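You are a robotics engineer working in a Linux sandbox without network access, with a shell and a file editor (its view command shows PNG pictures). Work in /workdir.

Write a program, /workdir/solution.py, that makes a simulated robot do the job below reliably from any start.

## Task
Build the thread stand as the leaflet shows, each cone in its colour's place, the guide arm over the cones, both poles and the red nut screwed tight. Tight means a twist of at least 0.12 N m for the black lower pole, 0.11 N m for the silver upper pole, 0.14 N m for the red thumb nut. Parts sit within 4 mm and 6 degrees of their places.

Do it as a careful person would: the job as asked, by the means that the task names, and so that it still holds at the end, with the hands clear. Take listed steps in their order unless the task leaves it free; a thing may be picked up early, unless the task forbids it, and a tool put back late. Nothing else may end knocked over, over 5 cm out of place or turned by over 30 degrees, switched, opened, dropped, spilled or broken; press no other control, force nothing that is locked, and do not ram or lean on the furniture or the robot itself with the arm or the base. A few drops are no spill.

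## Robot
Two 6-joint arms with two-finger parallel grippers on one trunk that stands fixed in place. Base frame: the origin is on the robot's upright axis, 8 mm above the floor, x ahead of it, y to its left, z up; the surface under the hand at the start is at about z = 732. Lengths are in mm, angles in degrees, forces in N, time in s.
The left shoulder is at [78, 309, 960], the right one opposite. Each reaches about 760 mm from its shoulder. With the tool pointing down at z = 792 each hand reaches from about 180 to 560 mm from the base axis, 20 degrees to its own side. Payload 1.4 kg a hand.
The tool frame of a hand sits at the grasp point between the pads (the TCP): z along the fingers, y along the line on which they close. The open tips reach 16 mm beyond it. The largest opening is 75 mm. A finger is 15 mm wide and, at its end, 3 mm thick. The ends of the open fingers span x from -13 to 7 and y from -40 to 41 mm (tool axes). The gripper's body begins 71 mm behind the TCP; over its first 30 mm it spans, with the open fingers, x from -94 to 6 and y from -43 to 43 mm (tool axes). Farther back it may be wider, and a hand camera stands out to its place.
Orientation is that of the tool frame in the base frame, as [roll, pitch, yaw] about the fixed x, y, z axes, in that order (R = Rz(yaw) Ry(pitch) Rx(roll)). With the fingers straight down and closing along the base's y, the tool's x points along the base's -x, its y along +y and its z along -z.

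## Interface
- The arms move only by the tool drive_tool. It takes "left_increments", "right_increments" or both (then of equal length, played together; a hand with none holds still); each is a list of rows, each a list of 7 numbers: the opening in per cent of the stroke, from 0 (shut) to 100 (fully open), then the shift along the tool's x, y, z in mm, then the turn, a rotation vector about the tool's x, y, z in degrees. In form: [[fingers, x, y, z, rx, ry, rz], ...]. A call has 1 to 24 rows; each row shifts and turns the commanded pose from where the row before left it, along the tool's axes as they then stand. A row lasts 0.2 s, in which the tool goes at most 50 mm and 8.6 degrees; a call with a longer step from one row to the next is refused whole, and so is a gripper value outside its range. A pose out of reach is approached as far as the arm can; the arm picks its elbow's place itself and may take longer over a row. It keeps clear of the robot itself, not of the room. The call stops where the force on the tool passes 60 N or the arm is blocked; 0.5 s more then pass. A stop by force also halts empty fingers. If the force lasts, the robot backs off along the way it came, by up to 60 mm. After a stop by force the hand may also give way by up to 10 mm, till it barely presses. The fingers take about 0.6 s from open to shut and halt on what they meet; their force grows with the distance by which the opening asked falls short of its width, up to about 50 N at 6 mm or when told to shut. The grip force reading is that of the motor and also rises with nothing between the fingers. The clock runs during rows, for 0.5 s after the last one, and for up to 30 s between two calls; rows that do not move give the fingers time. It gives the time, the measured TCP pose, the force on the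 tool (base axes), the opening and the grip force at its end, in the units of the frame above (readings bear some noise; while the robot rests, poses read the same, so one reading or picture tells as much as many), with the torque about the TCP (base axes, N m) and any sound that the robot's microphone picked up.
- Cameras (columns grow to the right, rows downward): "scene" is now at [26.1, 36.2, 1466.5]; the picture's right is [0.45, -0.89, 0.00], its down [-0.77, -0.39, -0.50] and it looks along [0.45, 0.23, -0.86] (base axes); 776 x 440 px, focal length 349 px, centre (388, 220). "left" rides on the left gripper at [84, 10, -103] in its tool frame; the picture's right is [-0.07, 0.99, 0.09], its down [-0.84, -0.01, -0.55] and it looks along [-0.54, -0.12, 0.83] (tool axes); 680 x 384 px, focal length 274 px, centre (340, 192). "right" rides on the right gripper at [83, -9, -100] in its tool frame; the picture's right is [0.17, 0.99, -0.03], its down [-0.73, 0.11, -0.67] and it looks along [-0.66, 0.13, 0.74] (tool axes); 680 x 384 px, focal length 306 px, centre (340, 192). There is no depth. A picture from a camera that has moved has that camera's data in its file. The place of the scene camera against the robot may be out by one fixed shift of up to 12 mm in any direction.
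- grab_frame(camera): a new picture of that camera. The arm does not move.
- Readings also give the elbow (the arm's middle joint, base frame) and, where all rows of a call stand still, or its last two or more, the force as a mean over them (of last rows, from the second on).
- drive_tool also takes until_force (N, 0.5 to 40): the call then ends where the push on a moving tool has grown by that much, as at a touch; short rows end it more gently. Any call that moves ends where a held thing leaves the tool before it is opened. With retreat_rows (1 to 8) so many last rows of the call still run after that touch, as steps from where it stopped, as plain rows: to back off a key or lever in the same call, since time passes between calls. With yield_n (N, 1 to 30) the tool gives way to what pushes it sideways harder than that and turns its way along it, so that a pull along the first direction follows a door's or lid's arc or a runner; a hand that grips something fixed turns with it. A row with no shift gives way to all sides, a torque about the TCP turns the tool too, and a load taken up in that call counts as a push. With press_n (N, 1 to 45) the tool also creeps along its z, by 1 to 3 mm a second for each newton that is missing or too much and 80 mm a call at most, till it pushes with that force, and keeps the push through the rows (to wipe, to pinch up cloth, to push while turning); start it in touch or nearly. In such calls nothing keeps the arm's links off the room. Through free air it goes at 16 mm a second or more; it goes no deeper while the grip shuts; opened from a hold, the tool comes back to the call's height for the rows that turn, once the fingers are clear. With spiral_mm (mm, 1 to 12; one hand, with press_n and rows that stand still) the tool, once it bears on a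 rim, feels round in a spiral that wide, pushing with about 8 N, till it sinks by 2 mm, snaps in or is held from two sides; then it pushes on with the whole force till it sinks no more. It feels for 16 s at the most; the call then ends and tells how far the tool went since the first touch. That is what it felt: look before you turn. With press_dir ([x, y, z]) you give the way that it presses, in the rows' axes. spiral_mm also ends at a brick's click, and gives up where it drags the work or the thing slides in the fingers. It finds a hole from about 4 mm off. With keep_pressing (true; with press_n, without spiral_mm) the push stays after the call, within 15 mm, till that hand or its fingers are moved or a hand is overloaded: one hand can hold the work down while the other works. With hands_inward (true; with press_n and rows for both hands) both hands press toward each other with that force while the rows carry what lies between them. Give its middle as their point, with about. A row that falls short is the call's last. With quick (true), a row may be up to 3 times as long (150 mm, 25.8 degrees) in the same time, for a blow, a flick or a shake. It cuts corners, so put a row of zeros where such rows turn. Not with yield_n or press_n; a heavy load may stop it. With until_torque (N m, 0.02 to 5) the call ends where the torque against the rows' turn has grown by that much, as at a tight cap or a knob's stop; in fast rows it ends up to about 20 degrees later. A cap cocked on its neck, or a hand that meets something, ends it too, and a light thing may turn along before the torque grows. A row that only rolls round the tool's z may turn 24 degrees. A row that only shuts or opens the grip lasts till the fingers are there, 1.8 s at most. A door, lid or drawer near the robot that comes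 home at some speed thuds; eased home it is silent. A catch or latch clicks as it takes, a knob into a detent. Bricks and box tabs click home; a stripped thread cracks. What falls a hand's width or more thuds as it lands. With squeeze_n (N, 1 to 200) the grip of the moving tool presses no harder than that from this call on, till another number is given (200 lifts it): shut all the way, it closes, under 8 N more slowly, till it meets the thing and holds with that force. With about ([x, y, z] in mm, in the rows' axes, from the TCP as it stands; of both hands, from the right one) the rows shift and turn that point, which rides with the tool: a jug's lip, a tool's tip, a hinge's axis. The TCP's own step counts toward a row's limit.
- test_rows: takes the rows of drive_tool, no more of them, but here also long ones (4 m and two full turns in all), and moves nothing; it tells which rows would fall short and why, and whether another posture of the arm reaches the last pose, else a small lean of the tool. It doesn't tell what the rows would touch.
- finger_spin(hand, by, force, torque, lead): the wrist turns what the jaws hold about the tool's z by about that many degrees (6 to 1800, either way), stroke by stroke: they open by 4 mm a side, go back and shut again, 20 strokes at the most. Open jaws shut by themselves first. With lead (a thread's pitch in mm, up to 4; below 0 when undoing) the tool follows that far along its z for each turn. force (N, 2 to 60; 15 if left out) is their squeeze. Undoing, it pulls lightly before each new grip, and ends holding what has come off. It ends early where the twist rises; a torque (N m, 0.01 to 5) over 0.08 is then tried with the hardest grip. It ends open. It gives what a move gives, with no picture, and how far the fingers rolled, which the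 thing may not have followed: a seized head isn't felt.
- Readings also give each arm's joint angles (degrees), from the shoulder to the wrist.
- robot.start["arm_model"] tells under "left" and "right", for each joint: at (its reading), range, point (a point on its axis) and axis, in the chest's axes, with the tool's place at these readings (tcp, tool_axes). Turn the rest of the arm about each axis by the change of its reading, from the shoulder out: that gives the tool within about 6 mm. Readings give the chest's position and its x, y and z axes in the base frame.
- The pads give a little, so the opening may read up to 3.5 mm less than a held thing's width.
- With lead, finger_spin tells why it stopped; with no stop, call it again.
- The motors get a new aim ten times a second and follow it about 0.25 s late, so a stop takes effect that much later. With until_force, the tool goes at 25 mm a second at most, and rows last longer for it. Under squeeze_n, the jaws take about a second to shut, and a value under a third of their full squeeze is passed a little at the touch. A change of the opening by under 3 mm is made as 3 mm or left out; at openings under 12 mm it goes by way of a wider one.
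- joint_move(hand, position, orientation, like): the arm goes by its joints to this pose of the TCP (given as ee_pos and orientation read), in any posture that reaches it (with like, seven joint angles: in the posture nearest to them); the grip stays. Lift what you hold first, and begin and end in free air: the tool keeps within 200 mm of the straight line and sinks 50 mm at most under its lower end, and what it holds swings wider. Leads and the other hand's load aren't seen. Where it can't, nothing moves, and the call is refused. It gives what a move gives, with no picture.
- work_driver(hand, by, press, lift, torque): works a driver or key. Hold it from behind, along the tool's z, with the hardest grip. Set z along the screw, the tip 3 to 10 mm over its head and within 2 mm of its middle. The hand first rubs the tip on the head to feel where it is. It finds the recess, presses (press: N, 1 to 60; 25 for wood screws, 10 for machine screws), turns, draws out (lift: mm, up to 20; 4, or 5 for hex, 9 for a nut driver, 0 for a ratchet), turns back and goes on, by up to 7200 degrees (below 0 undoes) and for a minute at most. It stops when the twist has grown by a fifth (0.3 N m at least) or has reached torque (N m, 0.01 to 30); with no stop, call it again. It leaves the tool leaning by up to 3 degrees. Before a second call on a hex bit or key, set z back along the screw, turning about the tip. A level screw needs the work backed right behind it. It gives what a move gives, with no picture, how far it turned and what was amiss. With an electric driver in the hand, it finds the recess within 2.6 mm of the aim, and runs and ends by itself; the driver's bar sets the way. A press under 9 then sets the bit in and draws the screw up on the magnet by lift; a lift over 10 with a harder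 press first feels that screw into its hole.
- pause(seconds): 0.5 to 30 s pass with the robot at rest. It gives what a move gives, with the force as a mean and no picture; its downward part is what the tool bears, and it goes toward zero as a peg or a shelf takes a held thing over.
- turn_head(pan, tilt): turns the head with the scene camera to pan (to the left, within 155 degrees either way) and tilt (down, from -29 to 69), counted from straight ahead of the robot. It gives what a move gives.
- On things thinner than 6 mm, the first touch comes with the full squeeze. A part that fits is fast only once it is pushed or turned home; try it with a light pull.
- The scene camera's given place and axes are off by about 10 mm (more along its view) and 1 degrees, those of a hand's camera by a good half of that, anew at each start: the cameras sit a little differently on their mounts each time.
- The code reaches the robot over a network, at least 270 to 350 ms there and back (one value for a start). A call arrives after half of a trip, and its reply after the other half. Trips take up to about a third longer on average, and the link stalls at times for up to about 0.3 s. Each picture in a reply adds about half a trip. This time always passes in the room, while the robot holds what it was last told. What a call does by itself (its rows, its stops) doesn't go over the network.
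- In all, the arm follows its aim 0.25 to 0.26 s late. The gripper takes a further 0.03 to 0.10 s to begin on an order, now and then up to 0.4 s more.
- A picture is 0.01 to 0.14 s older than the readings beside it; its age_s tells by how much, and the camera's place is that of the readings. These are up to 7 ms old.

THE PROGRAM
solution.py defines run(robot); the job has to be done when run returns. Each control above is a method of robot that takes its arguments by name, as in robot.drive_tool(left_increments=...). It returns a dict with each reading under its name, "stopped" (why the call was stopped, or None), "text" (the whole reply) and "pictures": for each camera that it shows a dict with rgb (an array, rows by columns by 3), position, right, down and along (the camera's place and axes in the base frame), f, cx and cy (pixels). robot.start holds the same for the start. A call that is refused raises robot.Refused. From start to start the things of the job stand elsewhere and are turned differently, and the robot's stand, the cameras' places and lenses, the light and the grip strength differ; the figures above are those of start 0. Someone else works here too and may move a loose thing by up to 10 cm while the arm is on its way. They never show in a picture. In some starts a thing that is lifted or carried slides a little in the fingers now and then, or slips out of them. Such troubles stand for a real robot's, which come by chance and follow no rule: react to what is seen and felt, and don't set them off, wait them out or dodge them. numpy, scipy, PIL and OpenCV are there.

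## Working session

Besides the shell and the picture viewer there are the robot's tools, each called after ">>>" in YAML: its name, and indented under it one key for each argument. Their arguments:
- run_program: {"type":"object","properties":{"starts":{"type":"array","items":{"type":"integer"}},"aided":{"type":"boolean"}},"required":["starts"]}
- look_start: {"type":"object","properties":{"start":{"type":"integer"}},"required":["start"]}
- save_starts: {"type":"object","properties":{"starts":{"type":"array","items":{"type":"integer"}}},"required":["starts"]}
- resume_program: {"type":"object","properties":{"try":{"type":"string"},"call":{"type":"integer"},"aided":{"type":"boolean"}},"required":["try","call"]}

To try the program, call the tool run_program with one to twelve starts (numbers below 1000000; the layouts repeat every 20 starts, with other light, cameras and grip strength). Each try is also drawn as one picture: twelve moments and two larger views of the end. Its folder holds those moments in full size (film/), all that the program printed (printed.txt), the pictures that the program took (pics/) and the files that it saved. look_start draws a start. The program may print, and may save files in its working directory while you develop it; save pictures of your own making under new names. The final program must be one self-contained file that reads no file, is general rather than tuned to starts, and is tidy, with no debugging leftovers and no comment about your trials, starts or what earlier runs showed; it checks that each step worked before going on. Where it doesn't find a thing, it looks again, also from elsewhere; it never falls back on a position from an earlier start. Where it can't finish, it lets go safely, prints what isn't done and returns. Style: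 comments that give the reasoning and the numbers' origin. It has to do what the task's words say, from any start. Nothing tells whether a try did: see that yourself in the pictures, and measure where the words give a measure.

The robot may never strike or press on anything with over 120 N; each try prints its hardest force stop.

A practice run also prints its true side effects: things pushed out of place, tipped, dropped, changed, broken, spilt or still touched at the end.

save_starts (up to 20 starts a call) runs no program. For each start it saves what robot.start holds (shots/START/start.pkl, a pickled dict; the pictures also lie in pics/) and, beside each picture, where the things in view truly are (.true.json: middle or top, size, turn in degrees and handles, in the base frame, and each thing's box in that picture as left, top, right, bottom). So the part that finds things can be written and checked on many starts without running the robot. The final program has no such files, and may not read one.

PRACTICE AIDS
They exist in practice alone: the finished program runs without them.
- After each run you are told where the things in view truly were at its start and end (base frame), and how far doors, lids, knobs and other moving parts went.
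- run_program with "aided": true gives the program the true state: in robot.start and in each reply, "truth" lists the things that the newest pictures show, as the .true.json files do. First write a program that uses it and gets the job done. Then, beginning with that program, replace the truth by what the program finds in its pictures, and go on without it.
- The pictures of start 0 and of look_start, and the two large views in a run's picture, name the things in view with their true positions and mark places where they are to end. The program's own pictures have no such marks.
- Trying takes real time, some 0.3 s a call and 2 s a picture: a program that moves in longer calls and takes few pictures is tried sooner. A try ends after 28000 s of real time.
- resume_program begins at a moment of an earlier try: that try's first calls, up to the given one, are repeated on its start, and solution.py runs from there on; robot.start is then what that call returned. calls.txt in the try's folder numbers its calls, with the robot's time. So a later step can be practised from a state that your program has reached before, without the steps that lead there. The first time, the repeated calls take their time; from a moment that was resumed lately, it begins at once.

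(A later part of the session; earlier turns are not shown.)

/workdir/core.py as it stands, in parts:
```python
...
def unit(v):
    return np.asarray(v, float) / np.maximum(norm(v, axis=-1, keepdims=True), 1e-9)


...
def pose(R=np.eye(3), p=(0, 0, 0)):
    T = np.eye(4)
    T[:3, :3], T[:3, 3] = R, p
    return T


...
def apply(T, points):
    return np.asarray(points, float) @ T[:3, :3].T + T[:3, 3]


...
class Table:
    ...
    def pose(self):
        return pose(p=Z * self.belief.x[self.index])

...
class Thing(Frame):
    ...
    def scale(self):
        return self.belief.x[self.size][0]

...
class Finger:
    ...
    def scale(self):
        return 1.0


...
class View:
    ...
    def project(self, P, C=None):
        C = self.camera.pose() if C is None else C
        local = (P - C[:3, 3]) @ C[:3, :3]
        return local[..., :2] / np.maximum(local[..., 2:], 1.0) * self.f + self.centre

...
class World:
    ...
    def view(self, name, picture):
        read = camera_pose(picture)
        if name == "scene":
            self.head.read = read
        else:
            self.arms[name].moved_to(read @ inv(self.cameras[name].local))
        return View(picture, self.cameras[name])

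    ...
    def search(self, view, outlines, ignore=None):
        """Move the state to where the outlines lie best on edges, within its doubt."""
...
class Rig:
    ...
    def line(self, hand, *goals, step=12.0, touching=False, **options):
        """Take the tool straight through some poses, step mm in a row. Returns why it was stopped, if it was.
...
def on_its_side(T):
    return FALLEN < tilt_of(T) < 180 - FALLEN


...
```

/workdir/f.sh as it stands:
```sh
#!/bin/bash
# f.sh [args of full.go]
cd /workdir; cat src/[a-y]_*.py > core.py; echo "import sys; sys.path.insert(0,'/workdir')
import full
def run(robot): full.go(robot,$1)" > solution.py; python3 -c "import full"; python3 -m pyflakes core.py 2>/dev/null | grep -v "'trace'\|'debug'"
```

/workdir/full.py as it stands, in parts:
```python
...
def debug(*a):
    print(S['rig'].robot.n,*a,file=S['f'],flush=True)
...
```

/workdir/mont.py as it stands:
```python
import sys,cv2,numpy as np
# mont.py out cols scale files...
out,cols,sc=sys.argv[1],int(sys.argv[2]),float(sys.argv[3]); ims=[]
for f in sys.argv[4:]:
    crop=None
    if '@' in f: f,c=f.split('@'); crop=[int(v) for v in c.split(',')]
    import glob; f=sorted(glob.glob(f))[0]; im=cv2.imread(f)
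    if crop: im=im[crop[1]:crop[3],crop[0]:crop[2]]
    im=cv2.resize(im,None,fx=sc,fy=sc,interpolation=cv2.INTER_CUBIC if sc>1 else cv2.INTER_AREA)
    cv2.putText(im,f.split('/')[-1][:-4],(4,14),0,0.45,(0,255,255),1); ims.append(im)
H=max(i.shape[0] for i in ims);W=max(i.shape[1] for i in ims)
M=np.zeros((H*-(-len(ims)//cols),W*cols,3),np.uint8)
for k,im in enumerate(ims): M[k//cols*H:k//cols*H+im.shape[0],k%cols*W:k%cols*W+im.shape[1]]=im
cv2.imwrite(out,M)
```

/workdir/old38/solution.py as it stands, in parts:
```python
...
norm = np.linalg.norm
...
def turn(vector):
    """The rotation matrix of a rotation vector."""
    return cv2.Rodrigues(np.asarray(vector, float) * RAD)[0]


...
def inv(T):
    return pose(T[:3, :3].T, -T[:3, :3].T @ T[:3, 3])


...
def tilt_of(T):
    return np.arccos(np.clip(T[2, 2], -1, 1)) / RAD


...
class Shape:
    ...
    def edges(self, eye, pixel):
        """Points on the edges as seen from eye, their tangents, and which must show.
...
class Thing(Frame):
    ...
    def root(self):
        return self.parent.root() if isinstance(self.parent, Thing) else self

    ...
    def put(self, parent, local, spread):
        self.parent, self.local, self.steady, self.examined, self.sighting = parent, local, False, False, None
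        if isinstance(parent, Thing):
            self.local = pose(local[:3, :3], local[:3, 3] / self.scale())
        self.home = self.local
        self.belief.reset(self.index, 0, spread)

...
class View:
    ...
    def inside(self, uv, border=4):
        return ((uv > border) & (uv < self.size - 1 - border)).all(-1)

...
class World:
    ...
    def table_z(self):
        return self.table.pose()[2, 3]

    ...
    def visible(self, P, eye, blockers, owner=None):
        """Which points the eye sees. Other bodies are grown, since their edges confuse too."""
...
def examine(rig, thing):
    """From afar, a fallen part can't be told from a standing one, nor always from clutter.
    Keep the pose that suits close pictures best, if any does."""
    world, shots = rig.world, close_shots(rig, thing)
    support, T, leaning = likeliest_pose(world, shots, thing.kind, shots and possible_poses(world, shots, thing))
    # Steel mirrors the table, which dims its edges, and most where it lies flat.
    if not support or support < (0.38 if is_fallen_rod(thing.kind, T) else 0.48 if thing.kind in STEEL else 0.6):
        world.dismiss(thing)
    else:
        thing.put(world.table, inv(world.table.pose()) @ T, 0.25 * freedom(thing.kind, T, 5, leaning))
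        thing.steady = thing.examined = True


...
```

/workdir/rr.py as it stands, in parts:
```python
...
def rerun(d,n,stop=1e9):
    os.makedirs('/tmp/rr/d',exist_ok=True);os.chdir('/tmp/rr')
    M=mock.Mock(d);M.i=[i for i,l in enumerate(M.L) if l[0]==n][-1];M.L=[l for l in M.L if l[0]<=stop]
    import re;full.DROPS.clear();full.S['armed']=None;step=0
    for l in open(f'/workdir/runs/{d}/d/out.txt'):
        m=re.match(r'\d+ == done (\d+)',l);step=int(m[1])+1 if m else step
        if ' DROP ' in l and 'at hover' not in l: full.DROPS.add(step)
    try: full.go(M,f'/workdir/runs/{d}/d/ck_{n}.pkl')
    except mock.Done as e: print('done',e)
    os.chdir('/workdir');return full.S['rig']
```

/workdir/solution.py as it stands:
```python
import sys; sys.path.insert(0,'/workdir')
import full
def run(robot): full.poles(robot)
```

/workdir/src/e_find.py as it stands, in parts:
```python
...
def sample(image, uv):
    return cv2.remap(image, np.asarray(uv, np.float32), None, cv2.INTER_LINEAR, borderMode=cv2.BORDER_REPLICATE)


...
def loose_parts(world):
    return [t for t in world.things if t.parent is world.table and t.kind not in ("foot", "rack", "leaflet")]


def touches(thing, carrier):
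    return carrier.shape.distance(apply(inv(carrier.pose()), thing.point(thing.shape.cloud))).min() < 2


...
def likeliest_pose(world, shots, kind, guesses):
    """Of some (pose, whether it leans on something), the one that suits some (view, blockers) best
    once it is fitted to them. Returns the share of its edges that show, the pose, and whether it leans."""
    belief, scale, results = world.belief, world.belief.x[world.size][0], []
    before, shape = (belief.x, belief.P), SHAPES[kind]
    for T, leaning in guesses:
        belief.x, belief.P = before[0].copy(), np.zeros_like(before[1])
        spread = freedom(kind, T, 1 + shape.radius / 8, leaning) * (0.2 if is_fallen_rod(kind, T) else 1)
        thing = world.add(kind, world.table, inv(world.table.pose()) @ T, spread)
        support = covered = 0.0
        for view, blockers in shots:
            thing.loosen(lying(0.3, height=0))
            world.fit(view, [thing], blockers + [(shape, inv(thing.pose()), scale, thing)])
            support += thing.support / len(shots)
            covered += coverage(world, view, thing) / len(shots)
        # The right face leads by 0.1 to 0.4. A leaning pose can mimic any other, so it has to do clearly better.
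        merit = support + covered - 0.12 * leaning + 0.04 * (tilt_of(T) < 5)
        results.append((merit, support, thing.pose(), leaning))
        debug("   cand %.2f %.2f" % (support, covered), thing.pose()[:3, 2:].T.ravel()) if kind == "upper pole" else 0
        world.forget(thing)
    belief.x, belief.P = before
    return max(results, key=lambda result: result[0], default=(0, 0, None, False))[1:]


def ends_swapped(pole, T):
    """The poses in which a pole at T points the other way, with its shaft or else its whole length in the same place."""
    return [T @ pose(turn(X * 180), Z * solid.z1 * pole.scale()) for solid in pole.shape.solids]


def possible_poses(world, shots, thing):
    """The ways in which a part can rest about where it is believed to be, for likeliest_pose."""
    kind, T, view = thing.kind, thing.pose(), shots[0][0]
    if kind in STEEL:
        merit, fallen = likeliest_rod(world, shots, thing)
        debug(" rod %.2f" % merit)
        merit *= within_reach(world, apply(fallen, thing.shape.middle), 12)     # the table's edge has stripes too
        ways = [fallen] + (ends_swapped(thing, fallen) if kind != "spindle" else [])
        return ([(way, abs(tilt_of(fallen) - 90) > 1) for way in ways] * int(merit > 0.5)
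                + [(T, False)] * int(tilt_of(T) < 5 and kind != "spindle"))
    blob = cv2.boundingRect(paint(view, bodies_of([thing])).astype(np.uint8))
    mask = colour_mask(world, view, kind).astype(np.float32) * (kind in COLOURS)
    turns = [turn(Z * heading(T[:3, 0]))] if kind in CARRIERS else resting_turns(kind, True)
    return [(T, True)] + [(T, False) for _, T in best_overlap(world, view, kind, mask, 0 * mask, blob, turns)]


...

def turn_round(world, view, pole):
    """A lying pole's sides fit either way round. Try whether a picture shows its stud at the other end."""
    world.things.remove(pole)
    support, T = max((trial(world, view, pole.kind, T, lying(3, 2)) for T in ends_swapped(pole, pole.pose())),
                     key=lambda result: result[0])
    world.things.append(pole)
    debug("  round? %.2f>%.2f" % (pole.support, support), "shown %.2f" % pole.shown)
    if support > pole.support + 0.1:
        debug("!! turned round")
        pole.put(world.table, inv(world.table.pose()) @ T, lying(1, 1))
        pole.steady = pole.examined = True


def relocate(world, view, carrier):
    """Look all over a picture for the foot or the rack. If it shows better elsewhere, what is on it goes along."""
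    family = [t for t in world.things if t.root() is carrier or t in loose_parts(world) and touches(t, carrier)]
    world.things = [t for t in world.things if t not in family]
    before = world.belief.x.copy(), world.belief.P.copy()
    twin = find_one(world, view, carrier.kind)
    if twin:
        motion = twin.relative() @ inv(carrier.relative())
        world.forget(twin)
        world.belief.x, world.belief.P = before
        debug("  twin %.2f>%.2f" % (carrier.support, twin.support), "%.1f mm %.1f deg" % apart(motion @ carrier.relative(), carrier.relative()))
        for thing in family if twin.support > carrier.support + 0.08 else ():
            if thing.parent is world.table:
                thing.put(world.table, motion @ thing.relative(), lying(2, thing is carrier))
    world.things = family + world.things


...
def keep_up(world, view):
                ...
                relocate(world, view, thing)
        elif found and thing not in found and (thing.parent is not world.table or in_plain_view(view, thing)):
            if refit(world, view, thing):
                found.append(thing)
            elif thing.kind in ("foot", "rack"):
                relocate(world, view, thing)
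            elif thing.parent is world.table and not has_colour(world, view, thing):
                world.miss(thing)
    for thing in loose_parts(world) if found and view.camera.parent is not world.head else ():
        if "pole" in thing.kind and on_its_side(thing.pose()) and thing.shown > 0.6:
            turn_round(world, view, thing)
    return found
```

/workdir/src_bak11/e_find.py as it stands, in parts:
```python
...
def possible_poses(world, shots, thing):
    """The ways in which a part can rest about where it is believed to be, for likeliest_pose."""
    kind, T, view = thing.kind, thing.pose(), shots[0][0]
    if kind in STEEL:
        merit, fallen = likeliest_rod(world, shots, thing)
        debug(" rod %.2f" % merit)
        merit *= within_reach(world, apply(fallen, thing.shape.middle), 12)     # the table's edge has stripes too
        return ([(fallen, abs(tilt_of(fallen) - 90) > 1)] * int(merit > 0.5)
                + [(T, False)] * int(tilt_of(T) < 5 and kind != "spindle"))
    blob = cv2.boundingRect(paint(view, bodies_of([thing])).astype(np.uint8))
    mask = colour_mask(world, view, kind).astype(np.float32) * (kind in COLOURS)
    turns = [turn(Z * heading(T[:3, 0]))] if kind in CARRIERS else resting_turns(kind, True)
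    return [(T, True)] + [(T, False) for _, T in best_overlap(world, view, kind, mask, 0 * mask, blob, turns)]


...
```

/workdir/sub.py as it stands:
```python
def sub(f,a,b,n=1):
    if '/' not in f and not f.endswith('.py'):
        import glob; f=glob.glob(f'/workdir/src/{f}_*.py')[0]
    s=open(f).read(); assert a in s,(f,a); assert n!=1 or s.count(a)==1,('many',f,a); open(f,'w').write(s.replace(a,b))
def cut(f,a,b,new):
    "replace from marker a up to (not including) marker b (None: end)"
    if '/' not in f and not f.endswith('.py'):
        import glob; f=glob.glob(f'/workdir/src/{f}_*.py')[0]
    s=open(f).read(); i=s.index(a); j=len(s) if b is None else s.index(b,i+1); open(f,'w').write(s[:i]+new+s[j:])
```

```bash
cd /workdir; for s in 535 502 504 510 537 538; do echo "=== $s"; grep -c twin runs/040_start$s/d/out.txt; sed -n '/DROP/,$p' runs/040_start$s/d/out.txt | grep -v "hover\|lower \|stir\|approach\|  rest\|^  File\|^    \|  > " | cut -c1-135 | head -n 34; done
```

```text
=== 535
1
269 DROP upper pole [697.17   6.33 255.71]
269 !! Trying again: the right arm was stopped: None
282  rod 0.39
282 examined upper pole 0.00 [677.88  15.74 751.61] 0 False
294  rod 0.63
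294    cand 0.44 0.46 [ -0.92  -0.39   0.   727.66  46.63 751.55]
294    cand 0.64 0.34 [  0.94   0.34  -0.   639.52   2.04 751.55]
294    cand 0.56 0.35 [  0.94   0.33  -0.   610.48  -7.91 751.55]
294 examined upper pole 0.64 [666.88  27.9  759.85] (array([699.69,  23.86, 751.69]), 90) False
294 upper pole [639.52   2.04 751.55] 280 Hold(hand='right', height=22, bite=11, pitch=138, side=None) [[  0.84   0.54   0.  ]
 [375.09 -95.62 751.69]]
298   round? 0.61>0.58 shown 0.89
300   round? 0.79>0.78 shown 1.00
302   round? 0.77>0.72 shown 1.00
315   round? 0.76>0.78 shown 1.00
321  rod 0.53
321    cand 0.56 0.42 [   0.83    0.55   -0.    365.88 -107.13  751.74]
321    cand 0.54 0.41 [ -0.82  -0.58   0.   453.94 -47.51 751.74]
321    cand 0.55 0.37 [ -0.83  -0.56   0.   477.55 -32.19 751.74]
321 examined upper pole 0.56 [434.9  -56.03 751.48] (array([419.17, -71.7 , 751.61]), 90) False
321 upper pole [ 365.88 -107.13  751.74] 66 Hold(hand='right', height=70, bite=11, pitch=84, side=None) True
324   round? 0.75>0.82 shown 1.00
326   round? 0.52>0.68 shown 1.00
326 !! turned round
326 !! Trying again: the upper pole is no longer where it was
330 upper pole [455.78 -46.72 751.78] 82 Hold(hand='left', height=70, bite=11, pitch=72, side=None) True
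334 refit upper pole 13.4 mm 1.5 deg 0.38>0.71
334   round? 0.71>0.73 shown 1.00
336   round? 0.52>0.61 shown 0.99
338   round? 0.53>0.93 shown 0.83
338 !! turned round
338 !! Trying again: the upper pole is no longer where it was
343 upper pole [383.94 -89.84 751.95] 73 Hold(hand='right', height=45, bite=11, pitch=84, side=None) True
346   round? 0.68>0.72 shown 1.00
=== 502
0
249 DROP upper pole [593.89  56.47 153.31]
249 !! Trying again: the left arm was stopped: None
261  rod 0.64
261    cand 0.74 0.29 [ -0.49   0.86   0.16 619.1   57.91 744.09]
261    cand 0.66 0.26 [  0.5   -0.85  -0.18 572.23 140.99 758.66]
261    cand 0.70 0.33 [  0.48  -0.86  -0.14 559.47 162.41 763.91]
261 examined upper pole 0.70 [590.41 120.87 744.97] (array([590.42, 107.15, 754.74]), 98) True
261 !! Trying again: no hand can bring the upper pole to its seat
272  rod 0.65
272    cand 0.75 0.29 [ -0.48   0.86   0.14 618.45  56.96 745.24]
272    cand 0.68 0.27 [  0.51  -0.83  -0.21 570.73 140.59 760.54]
272    cand 0.64 0.34 [  0.48  -0.86  -0.14 558.59 162.51 764.24]
272 examined upper pole 0.75 [590.21 120.51 744.98] (array([587.72, 112.35, 754.38]), 82) True
272 !! Trying again: no hand can bring the upper pole to its seat
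285  rod 0.70
285    cand 0.74 0.29 [ -0.49   0.86   0.16 619.42  55.63 744.31]
285    cand 0.64 0.27 [  0.5   -0.84  -0.18 570.24 140.16 761.38]
285    cand 0.62 0.36 [  0.48  -0.86  -0.14 555.96 165.09 766.27]
285 examined upper pole 0.74 [573.29 114.59 754.45] (array([588.19, 110.5 , 754.77]), 81) True
285 !! Trying again: no hand can bring the upper pole to its seat
296  rod 0.44
296 examined upper pole 0.00 [441.51 298.52 744.95] 0 False
304  rod 0.18
304 examined upper pole 0.00 [ 365.41 -341.03  745.12] 0 False
313  rod 0.68
313    cand 0.68 0.29 [ -0.49   0.85   0.17 619.82  55.11 744.64]
313    cand 0.63 0.26 [  0.5   -0.85  -0.17 571.2  139.   761.04]
313    cand 0.75 0.33 [  0.5   -0.85  -0.17 559.21 160.16 764.63]
313 examined upper pole 0.75 [580.49 115.84 746.05] (array([591.19, 105.81, 753.71]), 100) True
313 !! Trying again: no hand can bring the upper pole to its seat
327  rod 0.70
327    cand 0.75 0.33 [ -0.5    0.85   0.18 619.37  55.96 744.82]
327    cand 0.66 0.33 [  0.52  -0.82  -0.24 567.16 143.31 764.46]
327    cand 0.61 0.41 [  0.55  -0.8   -0.23 553.25 162.17 769.66]
=== 504
0
266 DROP upper pole [ 574.75 -154.71  122.87]
266 !! Trying again: the right arm was stopped: None
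277  rod 0.19
277    cand 0.95 0.38 [   0.      0.      1.    573.54 -173.57  745.56]
277 examined upper pole 0.95 [ 573.65 -173.57  808.23] (array([ 573.7 , -173.57,  809.56]), 0) False
277 upper pole [ 573.54 -173.57  745.56] 8 Hold(hand='right', height=70, bite=11, pitch=45, side=None) True
318    left [ 0.31  0.7  -4.48] m 1.00 F [5.4, 5.1, 2.0] 32.6
318 == done 6 fit_part upper pole t=546 real 535 cpu 59
322 == done end t=559 real 543 cpu 59
=== 510
0
220 DROP upper pole [612.7   87.37 144.12]
220 !! Trying again: the left arm was stopped: None
232  rod 0.34
232    cand 0.96 0.90 [  0.     0.     1.   614.82  55.56 746.85]
232 examined upper pole 0.96 [614.99  55.54 809.29] (array([614.97,  55.56, 810.85]), 0) False
232 upper pole [614.82  55.56 746.85] 2 Hold(hand='left', height=70, bite=11, pitch=36, side=None) True
255 refit upper pole 2.2 mm 1.4 deg 0.37>0.94
274    left [-0.74  0.44 -6.36] m 0.84 F [-0.2, -1.0, -2.5] 33.1
274 == done 6 fit_part upper pole t=498 real 461 cpu 45
278 == done end t=511 real 470 cpu 46
=== 537
0
257 DROP upper pole [ 474.77 -190.23   99.35]
257 !! Trying again: the left arm was stopped: None
261 refit nut 4.6 mm 0.0 deg 0.55>1.00
269  rod 0.89
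269    cand 0.83 0.49 [  -0.98   -0.18    0.    505.56 -195.99  765.32]
269    cand 0.71 0.45 [   0.98    0.17   -0.    407.68 -213.39  765.32]
269    cand 0.53 0.48 [   0.98    0.18   -0.    382.69 -218.08  765.31]
269 examined upper pole 0.83 [ 443.29 -207.23  765.38] (array([ 442.57, -207.32,  765.46]), 90) False
269 upper pole [ 505.56 -195.99  765.32] 182 Hold(hand='right', height=70, bite=11, pitch=-36, side=None) [[   0.      0.      1.  ]
 [ 389.85 -260.02  737.01]]
272   round? 0.67>0.00 shown 1.00
274   round? 0.86>0.92 shown 1.00
276   round? 0.70>0.00 shown 1.00
295  rod 0.54
295    cand 0.55 0.33 [  -1.     -0.04    0.09  529.21 -217.13  758.79]
295    cand 0.54 0.26 [   1.      0.06   -0.07  430.54 -223.18  764.33]
295    cand 0.51 0.26 [   1.      0.05   -0.03  402.58 -227.16  766.98]
295    cand 0.91 0.63 [   0.      0.      1.    390.02 -257.37  736.97]
295 examined upper pole 0.91 [ 390.37 -257.22  801.1 ] (array([ 390.18, -257.36,  800.97]), 0) False
295 upper pole [ 390.02 -257.37  736.97] 8 Hold(hand='left', height=70, bite=11, pitch=51, side=None) True
318 refit upper pole 2.1 mm 0.2 deg 0.45>0.93
340    left [-0.51 -0.3  -5.97] m 0.97 F [5.3, -0.4, 1.0] 33.4
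340 == done 6 fit_part upper pole t=650 real 632 cpu 94
344 == done end t=663 real 640 cpu 95
=== 538
0
231 DROP upper pole [ 478.78 -217.9    99.92]
231 !! Trying again: the right arm was stopped: None
242  rod 0.82
242    cand 0.90 0.40 [   0.5     0.86   -0.    495.17 -187.7   752.6 ]
242    cand 0.81 0.38 [  -0.5    -0.86    0.    544.25 -103.58  752.6 ]
242    cand 0.61 0.51 [ -0.51  -0.86   0.   562.85 -82.62 752.6 ]
242 examined upper pole 0.90 [ 526.86 -133.24  752.42] (array([ 527.6 , -132.52,  752.52]), 90) False
242 !! Trying again: no hand can bring the upper pole to its seat
249 examined upper pole 0.00 [ 387.39 -251.7   752.43] 0 False
257  rod 0.35
257 examined upper pole 0.00 [ 210.97 -368.39  752.48] 0 False
266  rod 0.56
266    cand 0.52 0.56 [  0.19  -0.98   0.01 373.01  20.05 760.48]
266    cand 0.42 0.62 [ -0.15   0.99   0.   389.71 -78.39 765.69]
266    cand 0.50 0.58 [  -0.17    0.99   -0.01  391.2  -102.44  767.16]
266 examined upper pole 0.50 [399.15 -82.58 752.45] (array([380.36, -39.37, 766.56]), 91) True
266 !! Trying again: no hand can bring the upper pole to its seat
276  rod 0.31
276 examined upper pole 0.00 [ 231.13 -335.88  752.43] 0 False
284  rod 0.52
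284    cand 0.50 0.56 [  0.18  -0.98   0.01 371.08  15.33 764.29]
284    cand 0.50 0.56 [ -0.18   0.98  -0.   388.36 -81.16 765.66]
284    cand 0.47 0.58 [  -0.19    0.98    0.02  392.74 -109.01  766.41]
284 examined upper pole 0.50 [399.14 -83.75 752.45] (array([377.13, -18.15, 765.54]), 90) True
284 !! Trying again: no hand can bring the upper pole to its seat
294  rod 0.13
294 examined upper pole 0.00 [ 427.85 -567.69  752.42] 0 False
298  rod 0.42
298 examined upper pole 0.00 [ 224.6  -359.88  752.44] 0 False
307  rod 0.35
307 examined upper pole 0.00 [ 386.51 -258.45  763.64] 0 False
310 examined upper pole 0.00 [ 329.75 -229.98  752.44] 0 False
320  rod 0.41
320    cand 0.35 0.19 [   0.      0.      1.    388.97 -246.08  765.72]
```

```bash
cd /workdir; cat > p2.py <<'EOF'
import sys,re; from rr import *
out=[]
def strip(world,view,T,scale,thing):
    eye=view.camera.pose()[:3,3];P=apply(T,np.outer(np.arange(-60,190,0.5),Z)*scale)
    side=unit(np.cross(T[:3,2],P[250]-eye));G=P[None]+np.arange(-18,18.1,0.5)[:,None,None]*side*scale
    return sample(view.rgb,view.project(G))
_tr=core.turn_round
def tr(world,view,pole):
    out.append((f'{d[-3:]} {full.S["rig"].robot.n}',strip(world,view,pole.pose(),pole.scale(),pole)));_tr(world,view,pole)
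core.turn_round=tr
_lp=core.likeliest_pose
def lp(world,shots,kind,g):
    r=_lp(world,shots,kind,g)
    if kind=='upper pole' and r[0] and on_its_side(r[1]):
        for v,b in shots: out.append((f'{d[-3:]} {full.S["rig"].robot.n}e',strip(world,v,r[1],world.belief.x[world.size][0],None)))
    return r
core.likeliest_pose=lp
_fr=core.fit_row;core.fit_row=lambda rig,seats:[]
for s,stop in ((535,352),(502,262),(537,280),(538,243)):
    d=f'040_start{s}';n=int(re.search(r'(\d+) == done 5',open(f'/workdir/runs/{d}/d/out.txt').read())[1]);rerun(d,n,stop)
T=[]
for name,im in out:
    im=np.ascontiguousarray(im[...,::-1].astype(np.uint8));cv2.putText(im,name,(2,12),0,0.45,(0,0,255),1)
    for z in (0,99.3,128): cv2.line(im,(int((z+60)*2),0),(int((z+60)*2),6),(0,255,0),2)
    T.append(np.pad(im,((2,2),(2,2),(0,0))))
T+=[0*T[0]]*(-len(T)%3);cv2.imwrite('/workdir/m.png',np.vstack([np.hstack(T[i:i+3]) for i in range(0,len(T),3)]))
EOF
time python3 p2.py 2>&1 | tail -n 5
```

```text
done end
done end
done end
done end
real	2m47.591s
user	2m47.014s
sys	0m0.374s
```

View /workdir/m.png

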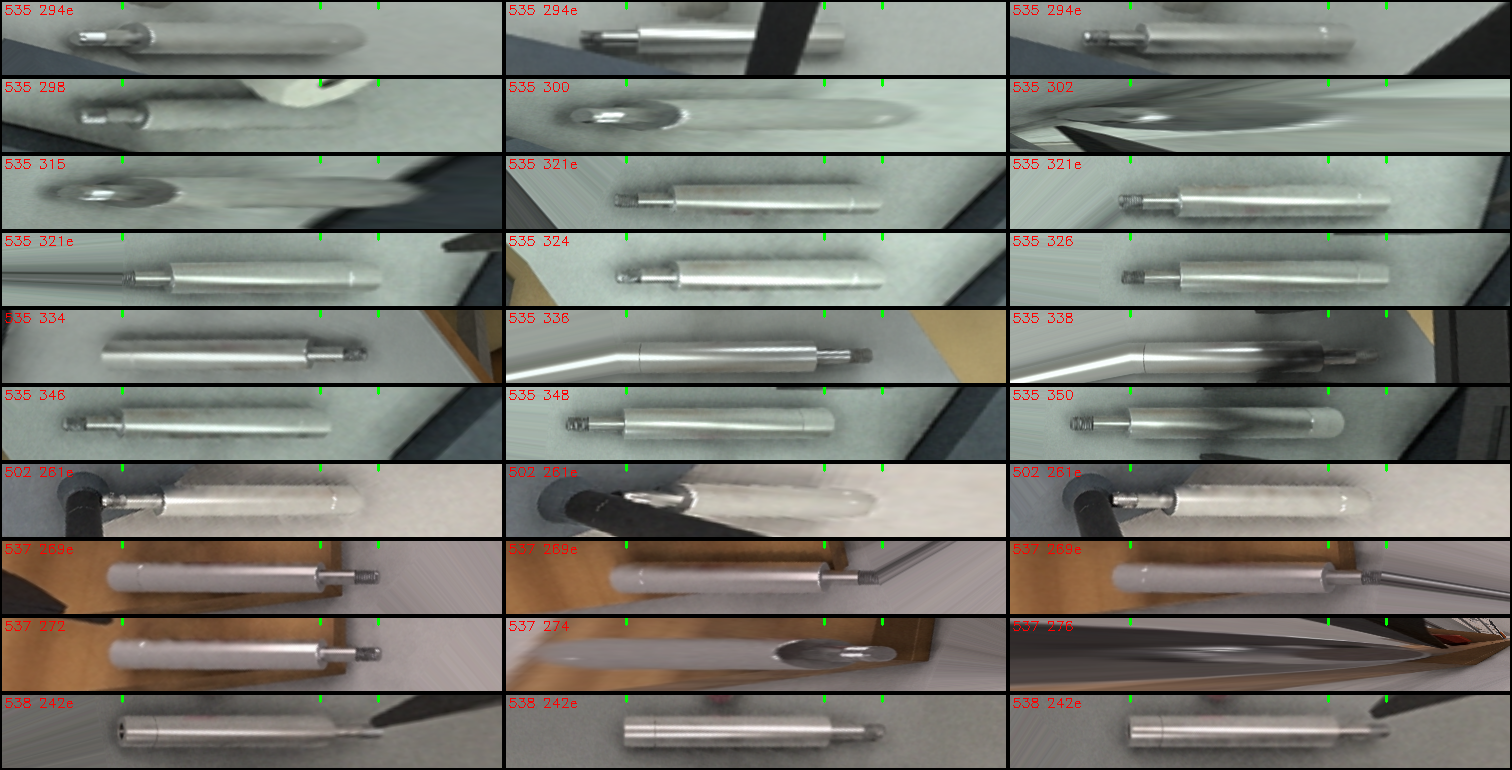

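```bash
cd /workdir; cp m.png /tmp/strips.png; cat > p3.py <<'EOF'
import cv2,numpy as np
M=cv2.imread('/tmp/strips.png').astype(np.float32);H,W=77,504
z=np.arange(-60,190,1.0);ac=np.arange(-18,18.1,1.0)
for k in range(30):
    S=M[k//3*H+2:k//3*H+H-2:2,k%3*W+2:k%3*W+W-2:2];L=np.log(S.mean(2)+10)
    g=np.abs(L[:,2:]-L[:,:-2]);g=np.pad(g,((0,0),(1,1)))
    core=g[np.abs(ac)<=3].mean(0);fl=np.minimum(g[(ac>=6)&(ac<=9)].mean(0),g[(ac<=-6)&(ac>=-9)].mean(0))
    a=np.convolve(np.minimum(core,0.25)-np.minimum(fl,0.25),np.ones(13)/13,'same')
    ok=(z>-40)&(z<165);i=np.argmax(np.where(ok,a,-9));far=ok&(np.abs(z-z[i])>45)
    print(k//3,k%3,'z %4.0f  %.3f  rival %.3f at %4.0f'%(z[i],a[i],a[far].max(),z[far][a[far].argmax()]),end='   | ' if k%3<2 else '\n')
EOF
python3 p3.py; sed -n '/DROP/,$p' runs/040_start535/d/out.txt | tail -n 22 | cut -c1-120; grep -h twin runs/040_*/d/out.txt; python3 mont.py m.png 3 0.4 runs/040_start538/d/o023[5-9].jpg runs/040_start538/d/o024[0-9].jpg $(ls runs/040_start535/d/o*.jpg | tail -n 4)
```

```text
0 0 z  -23  0.102  rival 0.023 at  125   | 0 1 z  -18  0.159  rival 0.093 at   87   | 0 2 z  162  0.187  rival 0.146 at  -16
1 0 z  -19  0.096  rival 0.007 at  123   | 1 1 z   29  0.113  rival 0.105 at  -18   | 1 2 z    9  0.074  rival 0.044 at  -39
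2 0 z   28  0.099  rival 0.096 at  149   | 2 1 z   19  0.071  rival 0.013 at  158   | 2 2 z   21  0.060  rival 0.012 at  116
3 0 z   21  0.061  rival 0.011 at  111   | 3 1 z   21  0.076  rival 0.011 at  160   | 3 2 z    2  0.076  rival 0.013 at  134
4 0 z  116  0.121  rival 0.092 at  164   | 4 1 z   99  0.078  rival 0.024 at    4   | 4 2 z   67  0.083  rival 0.035 at  156
5 0 z  153  0.178  rival 0.138 at  -23   | 5 1 z  -24  0.186  rival 0.141 at  152   | 5 2 z  -24  0.169  rival 0.163 at  150
6 0 z   -4  0.179  rival 0.025 at  105   | 6 1 z    3  0.163  rival 0.027 at  121   | 6 2 z   -8  0.161  rival 0.025 at  111
7 0 z  122  0.132  rival 0.039 at  -12   | 7 1 z  121  0.105  rival 0.035 at  -13   | 7 2 z  131  0.123  rival 0.037 at  -13
8 0 z  124  0.136  rival 0.034 at  -11   | 8 1 z   77  0.115  rival 0.110 at  150   | 8 2 z  150  0.075  rival 0.060 at   35
9 0 z   -3  0.105  rival 0.071 at  129   | 9 1 z  124  0.096  rival 0.056 at   -6   | 9 2 z   -4  0.057  rival 0.050 at  124
338 !! turned round
338 !! Trying again: the upper pole is no longer where it was
343 upper pole [383.94 -89.84 751.95] 73 Hold(hand='right', height=45, bite=11, pitch=84, side=None) True
346   round? 0.68>0.72 shown 1.00
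348   round? 0.73>0.62 shown 1.00
349   approach 1.2
350   round? 0.72>0.87 shown 0.88
350 !! turned round
350 !! Trying again: the upper pole is no longer where it was
354 upper pole [467.3  -35.49 751.9 ] 77 Hold(hand='left', height=70, bite=11, pitch=56, side=None) True
358   round? 0.81>0.83 shown 1.00
360   round? 0.80>0.61 shown 1.00
361   approach 1.7
362   round? 0.88>0.57 shown 0.84
383    hover [-0.81 -0.67  1.27] m 1.00 F [4.7, -0.8, -0.2] 14.8
384    lower 6 [-0.52  0.36 -3.72] m 1.00 F [-0.8, -0.9, -0.3] 14.8
385    lower 10 [-1.1   0.78 -7.31] m 1.00 F [3.2, -1.3, 3.4] 14.8
388    rest [ 0.05  0.02 -7.7 ] m 0.93 F [1.9, -0.9, -2.2] 14.8
392 refit upper pole 0.7 mm 1.8 deg 0.52>0.96
392    left [ 0.33  0.6  -6.71] m 0.99 F [7.6, -2.6, 1.2] 32.8
392 == done 6 fit_part upper pole t=807 real 753 cpu 107
395 == done end t=820 real 761 cpu 108
89   twin 0.27>0.96 51.9 mm 0.0 deg
```

View /workdir/m.png

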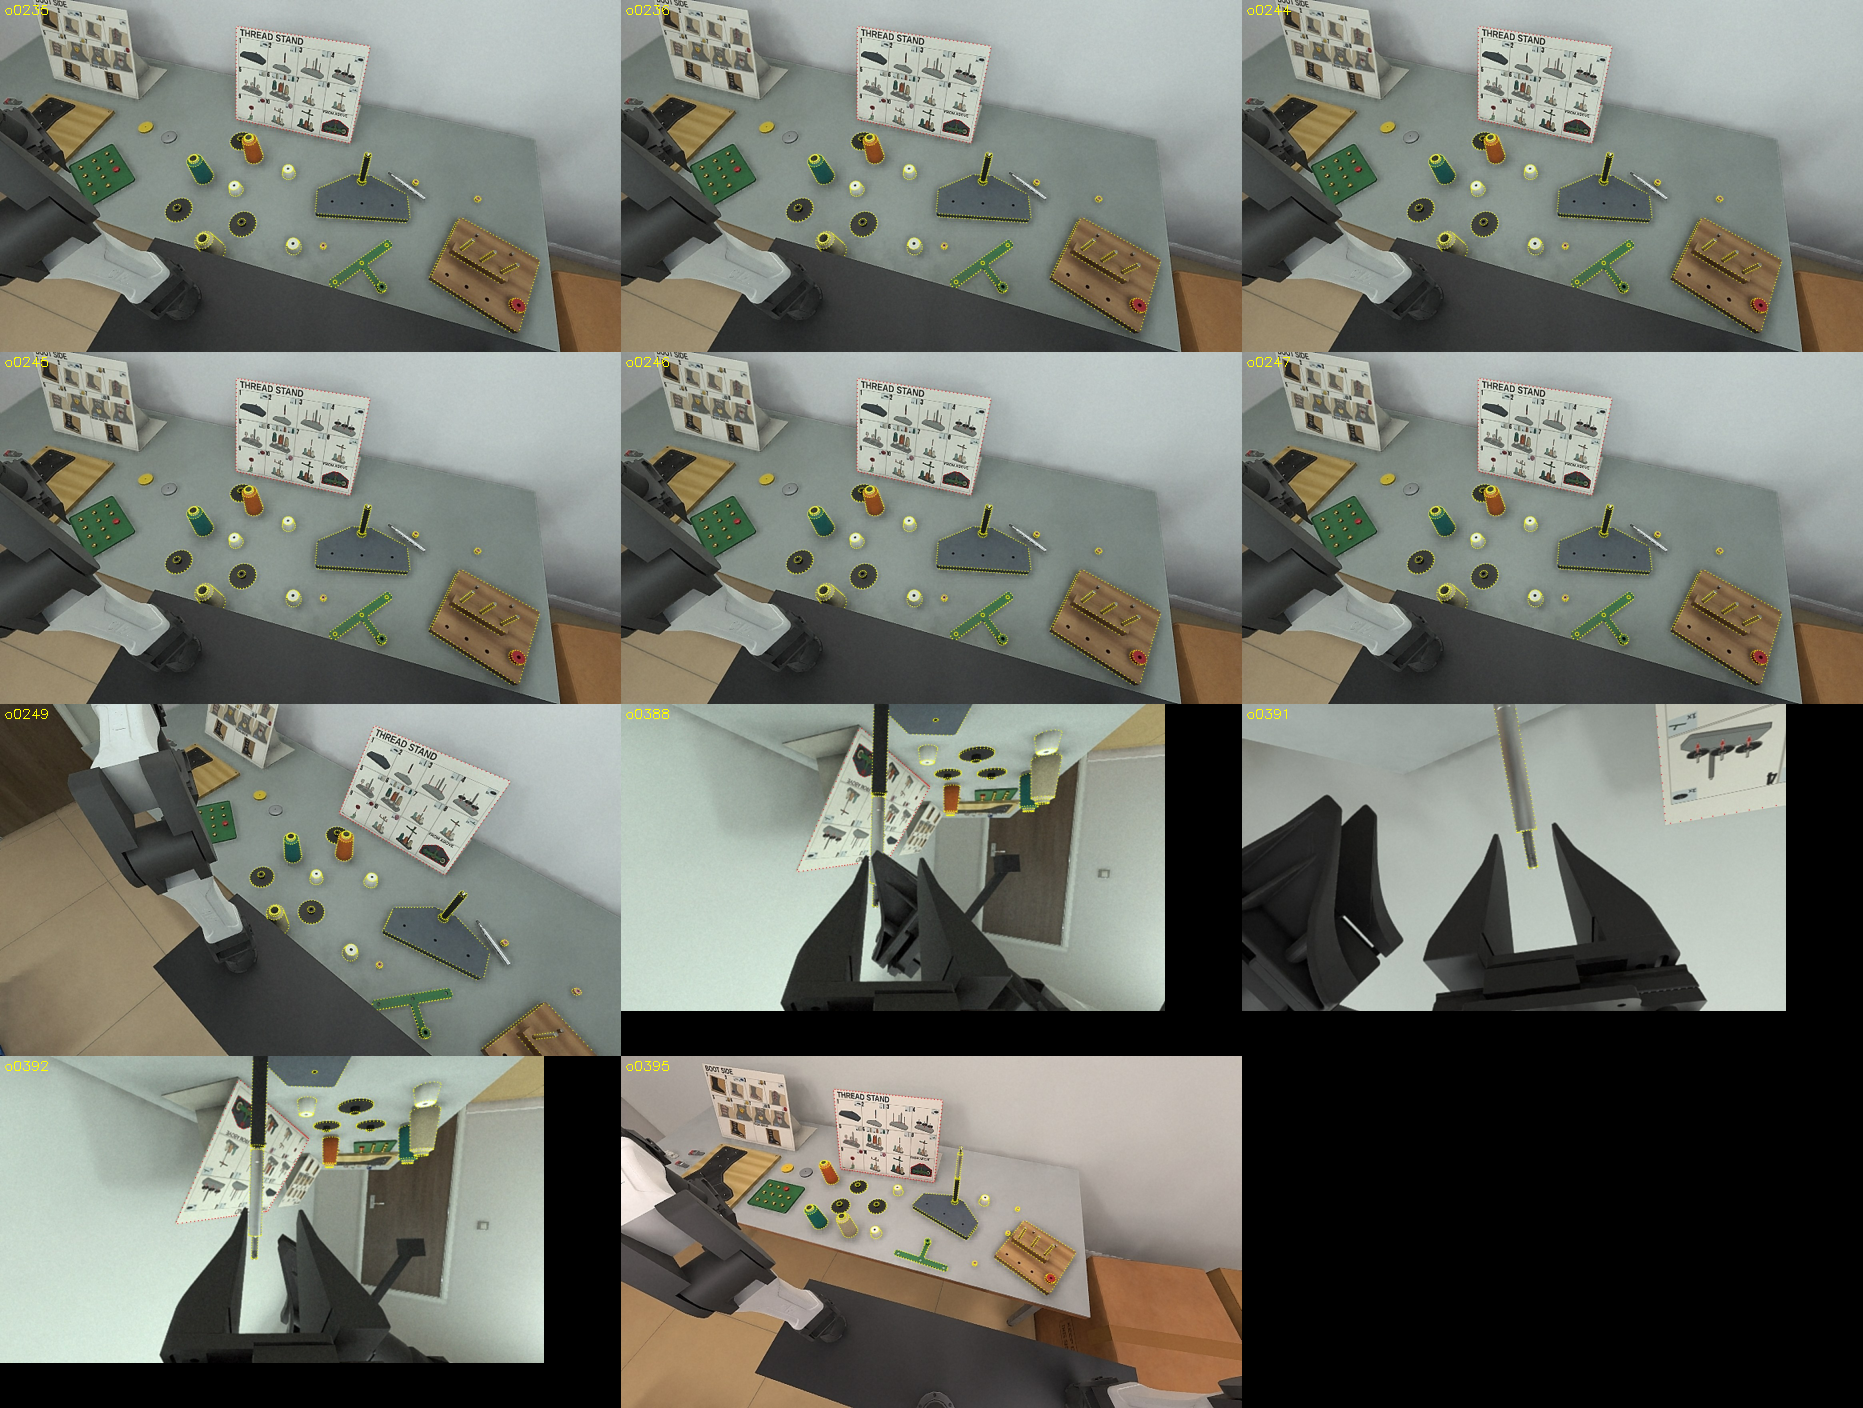

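```bash
cd /workdir; grep -n "draw\|twin" runs/040_start535/d/out.txt | cut -c1-150; cat > p3.py <<'EOF'
import cv2,numpy as np
M=cv2.imread('/tmp/strips.png').astype(np.float32);H,W=77,504
z=np.arange(-60,190,1.0);ac=np.arange(-18,18.1,1.0)
for k in range(30):
    S=M[k//3*H+2:k//3*H+H-2:2,k%3*W+2:k%3*W+W-2:2];L=np.log(S.mean(2)+10)
    dark=cv2.dilate(cv2.morphologyEx((L<np.median(L)-0.6).astype(np.uint8),cv2.MORPH_OPEN,np.ones((9,9))),np.ones((5,5)))>0
    across,along=np.minimum(np.abs(np.gradient(L)),0.05)/0.05*~dark
    def ex(g,r,a,b): return g[np.abs(ac)<=r].mean(0)-g[(np.abs(ac)>=a)&(np.abs(ac)<=b)].mean(0)
    rough=ex(along,3,6,9);thin=ex(across,4,6,9);thick=ex(across,8,10,12)
    res=[]
    for sg in (1,-1):
        sc=[]
        for z0 in range(-35,36):
            u=z-z0 if sg>0 else 128-(z-z0)
            st,sh=(u>98)&(u<129),(u>0)&(u<97)
            sc.append(((rough+thin/2)[st].mean()+(thick-rough)[sh].mean()*2,z0))
        res.append(max(sc))
    print(k//3,k%3,'same %.2f %3d flip %.2f %3d'%(*res[0],*res[1]),'%+.2f'%(res[0][0]-res[1][0]),end='  | ' if k%3<2 else '\n')
EOF
python3 p3.py
```

```text
6:68 draw 637.1877213414481 [-34.77   9.32   0.  ] Hold(hand='left', height=24.2, bite=0, pitch=45, side=None)
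9:89   twin 0.27>0.96 51.9 mm 0.0 deg
10:91 drawn [ 0.73 -0.47  0.29] (np.float64(0.9193167091761111), np.float64(0.015045704798740806))
11:91 == done 1 draw_foot_closer  t=183 real 141 cpu 15
12:91 draw 637.6839185022421 [-34.77   9.32   0.  ] Hold(hand='left', height=24.2, bite=0, pitch=45, side=None)
14:110 drawn [-33.     9.44  -0.01] (np.float64(34.31961643212141), np.float64(0.42584506398683253))
15:110 == done 2 draw_foot_closer  t=222 real 172 cpu 17
0 0 same 0.20  20 flip 0.35 -34 -0.16  | 0 1 same 0.52 -33 flip 0.91 -25 -0.39  | 0 2 same 0.46  13 flip 0.94 -30 -0.48
1 0 same 0.85  18 flip 1.07 -22 -0.22  | 1 1 same 0.47  34 flip 0.50   4 -0.04  | 1 2 same 0.51 -16 flip 0.57  -7 -0.06
2 0 same 0.49  35 flip 0.74   3 -0.24  | 2 1 same 0.43  31 flip 0.67  -6 -0.25  | 2 2 same 0.23  -8 flip 0.34  15 -0.10
3 0 same 0.50  26 flip 0.70  -5 -0.20  | 3 1 same 0.32  35 flip 0.55 -22 -0.23  | 3 2 same 0.74  26 flip 0.95  -9 -0.21
4 0 same 0.62  -4 flip 0.32 -12 +0.30  | 4 1 same 0.64 -19 flip 0.43 -11 +0.22  | 4 2 same 0.72  -8 flip 0.60  -4 +0.12
5 0 same 0.81   5 flip 1.14 -28 -0.34  | 5 1 same -0.00   4 flip 0.27 -30 -0.27  | 5 2 same 0.05 -35 flip 0.14 -35 -0.09
6 0 same 0.72  21 flip 0.92  -8 -0.20  | 6 1 same 0.49  24 flip 0.79   7 -0.30  | 6 2 same 0.54  18 flip 0.80  -6 -0.25
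7 0 same 1.33  17 flip 1.03 -35 +0.30  | 7 1 same 0.94   9 flip 0.55 -35 +0.39  | 7 2 same 1.00  18 flip 0.53 -35 +0.46
8 0 same 1.28  19 flip 1.08 -35 +0.20  | 8 1 same 0.65  -3 flip 0.10 -32 +0.55  | 8 2 same 0.08  35 flip 1.07  21 -0.99
9 0 same 1.06   7 flip 0.72 -23 +0.34  | 9 1 same 0.97   3 flip 0.66 -11 +0.31  | 9 2 same 0.71   4 flip 0.55 -25 +0.16
```

```bash
cd /workdir; cat > p3.py <<'EOF'
import cv2,numpy as np,itertools
M=cv2.imread('/tmp/strips.png').astype(np.float32);H,W=77,504
z=np.arange(-60,190,1.0);ac=np.arange(-18,18.1,1.0)
true={0:(-1,-22),1:(-1,-22),2:(-1,-22),3:(-1,-20),7:(-1,-5),8:(-1,-5),10:(-1,-4),11:(-1,-4),12:(1,-6),13:(1,-6),15:(-1,-29),16:(-1,-29),17:(-1,-29),18:(-1,-10),20:(-1,-9),21:(1,0),22:(1,0),23:(1,0),24:(1,0),27:(1,0),28:(1,0),29:(1,0)}
F={}
for k in true:
    S=M[k//3*H+2:k//3*H+H-2:2,k%3*W+2:k%3*W+W-2:2];L=np.log(S.mean(2)+10)
    dark=cv2.dilate(cv2.morphologyEx((L<np.median(L)-0.6).astype(np.uint8),cv2.MORPH_OPEN,np.ones((9,9))),np.ones((5,5)))>0
    across,along=np.minimum(np.abs(np.gradient(L)),0.05)/0.05*~dark
    def ex(g,r,a,b): return g[np.abs(ac)<=r].mean(0)-g[(np.abs(ac)>=a)&(np.abs(ac)<=b)].mean(0)
    rough=ex(along,4,6,9);thin=ex(across,4,6,9);thick=ex(across,8,10,13)
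    F[k]=np.array([[[rough[st].mean(),thin[st].mean(),thick[sh].mean(),-rough[sh].mean(),-rough[ti].mean()] for z0 in range(-35,36) for u in [z-z0 if sg>0 else 128-(z-z0)] for st,sh,ti in [((u>98)&(u<129),(u>0)&(u<97),(u>131)&(u<150))]] for sg in (1,-1)])
R=[]
for w in itertools.product([1],[0,.5,1],[0,.5,1,2],[0,1,2],[0,.5,1]):
    m=[];e=[]
    for k,(sg,z0) in true.items():
        s=F[k]@w;i=int(sg<0);m.append((s[i].max()-s[1-i].max())/(1+w[1]));e.append(abs(s[i].argmax()-35-z0))
    R.append((np.mean(e),np.max(e),np.min(m),np.mean(m),w))
for r in sorted(R)[:14]: print('%.1f %d  %.2f %.2f'%r[:4],r[4])
EOF
python3 p3.py
```

```text
6.0 26  0.07 0.19 (1, 1, 1, 2, 0)
6.4 26  0.04 0.18 (1, 1, 2, 2, 0)
6.4 28  0.03 0.19 (1, 1, 0, 0, 0.5)
6.4 27  0.05 0.18 (1, 1, 1, 2, 0.5)
6.4 28  0.03 0.18 (1, 1, 0, 1, 0.5)
6.4 28  0.07 0.18 (1, 1, 0, 2, 0.5)
6.4 36  0.08 0.19 (1, 1, 0, 2, 0)
6.5 36  0.07 0.19 (1, 1, 0.5, 1, 0)
6.7 28  0.04 0.18 (1, 1, 0.5, 1, 0.5)
6.7 28  0.06 0.18 (1, 1, 0.5, 2, 0.5)
6.7 36  0.07 0.19 (1, 1, 0.5, 2, 0)
6.7 36  0.07 0.19 (1, 1, 1, 1, 0)
6.8 36  0.03 0.20 (1, 1, 0, 0, 0)
7.0 28  -0.01 0.18 (1, 1, 0, 1, 1)
```

```bash
cd /workdir && cat > p.py <<'EOF'
from sub import *
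cut('e','def turn_round(','def relocate','')
sub('e','''    for thing in loose_parts(world) if found and view.camera.parent is not world.head else ():
        if "pole" in thing.kind and on_its_side(thing.pose()) and thing.shown > 0.6:
            turn_round(world, view, thing)
''','')
sub('e','''        debug("   cand %.2f %.2f" % (support, covered), thing.pose()[:3, 2:].T.ravel()) if kind == "upper pole" else 0
''','')
sub('e','''        ways = [fallen] + (ends_swapped(thing, fallen) if kind != "spindle" else [])
        return ([(way, abs(tilt_of(fallen) - 90) > 1) for way in ways] * int(merit > 0.5)
''','''        return ([(fallen, abs(tilt_of(fallen) - 90) > 1)] * int(merit > 0.5)
''')
cut('e','def ends_swapped(','def possible_poses','''def find_stud(world, shots, pole, T):
    """A lying pole's sides fit either way round. But its shaft looks the same all along, whereas its stud
    is rough and thin. Returns the pose on the axis of T that some (view, blockers) bear out best."""
    shaft, stud = pole.shape.solids
    marks, wide, scale = np.arange(-35, stud.z1 + 36), np.arange(-13, 14), pole.scale()
    P, like_stud, like_shaft = apply(T, np.outer(marks * scale, Z)), 0.0, 0.0

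    def excess(edges, radius):
        """How much more of some edges there is within a radius of the axis than just outside it."""
        return edges[np.abs(wide) <= radius].mean(0) - edges[np.abs(np.abs(wide) - radius - 3.5) < 2].mean(0)

    for view, blockers in shots:
        eye = view.camera.pose()[:3, 3]
        side = np.cross(T[:3, 2], unit(P.mean(0) - eye))
        strip = sample(view.rgb, view.project(P + np.outer(wide * scale, unit(side))[:, None])).mean(2)
        across, along = np.minimum(np.abs(np.gradient(np.log(strip + 10))), 0.05)      # 5 % a mm is a clear edge
        weight = norm(side) ** 2 * (view.inside(view.project(P)) & world.visible(P, eye, blockers))
        like_stud += weight * (excess(across, 4) + excess(along, 4))
        like_shaft += weight * (excess(across, 8) - 2 * excess(along, 4))

    def merit(way):
        z = apply(inv(way), P)[:, 2] / scale
        return like_shaft[(z > 0) & (z < shaft.z1 - 2)].mean() + like_stud[(z > shaft.z1 - 1) & (z < stud.z1)].mean()

    ways = (T, T @ pose(turn(X * 180), Z * stud.z1 * scale))
    debug(" stud", [max((round(float(merit(way @ pose(p=Z * slide))) * 20, 2), slide) for slide in range(-32, 33)) for way in ways])
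    return max((way @ pose(p=Z * slide) for way in ways for slide in range(-32, 33)), key=merit)


''')
sub('g','''    else:
        thing.put(world.table, inv(world.table.pose()) @ T, 0.25''','''    else:
        if "pole" in thing.kind and on_its_side(T):
            T = find_stud(world, shots, thing, T)
        thing.put(world.table, inv(world.table.pose()) @ T, 0.25''')
sub('e','''    family = [t for t in world.things if t.root() is carrier or t in loose_parts(world) and touches(t, carrier)]
''','''    load = [t for t in loose_parts(world) if touches(t, carrier) and t.pose()[2, 3] > world.table_z() + 15]
    family = [t for t in world.things if t.root() is carrier] + load
''')
EOF
python3 p.py; ./f.sh; sed -i 's/full.go(robot,)/full.poles(robot,(4,6))/' solution.py; cat solution.py; diff src/e_find.py src_bak11/e_find.py | grep -c '^[<>]'
```

```text
import sys; sys.path.insert(0,'/workdir')
import full
def run(robot): full.poles(robot,(4,6))
54
```

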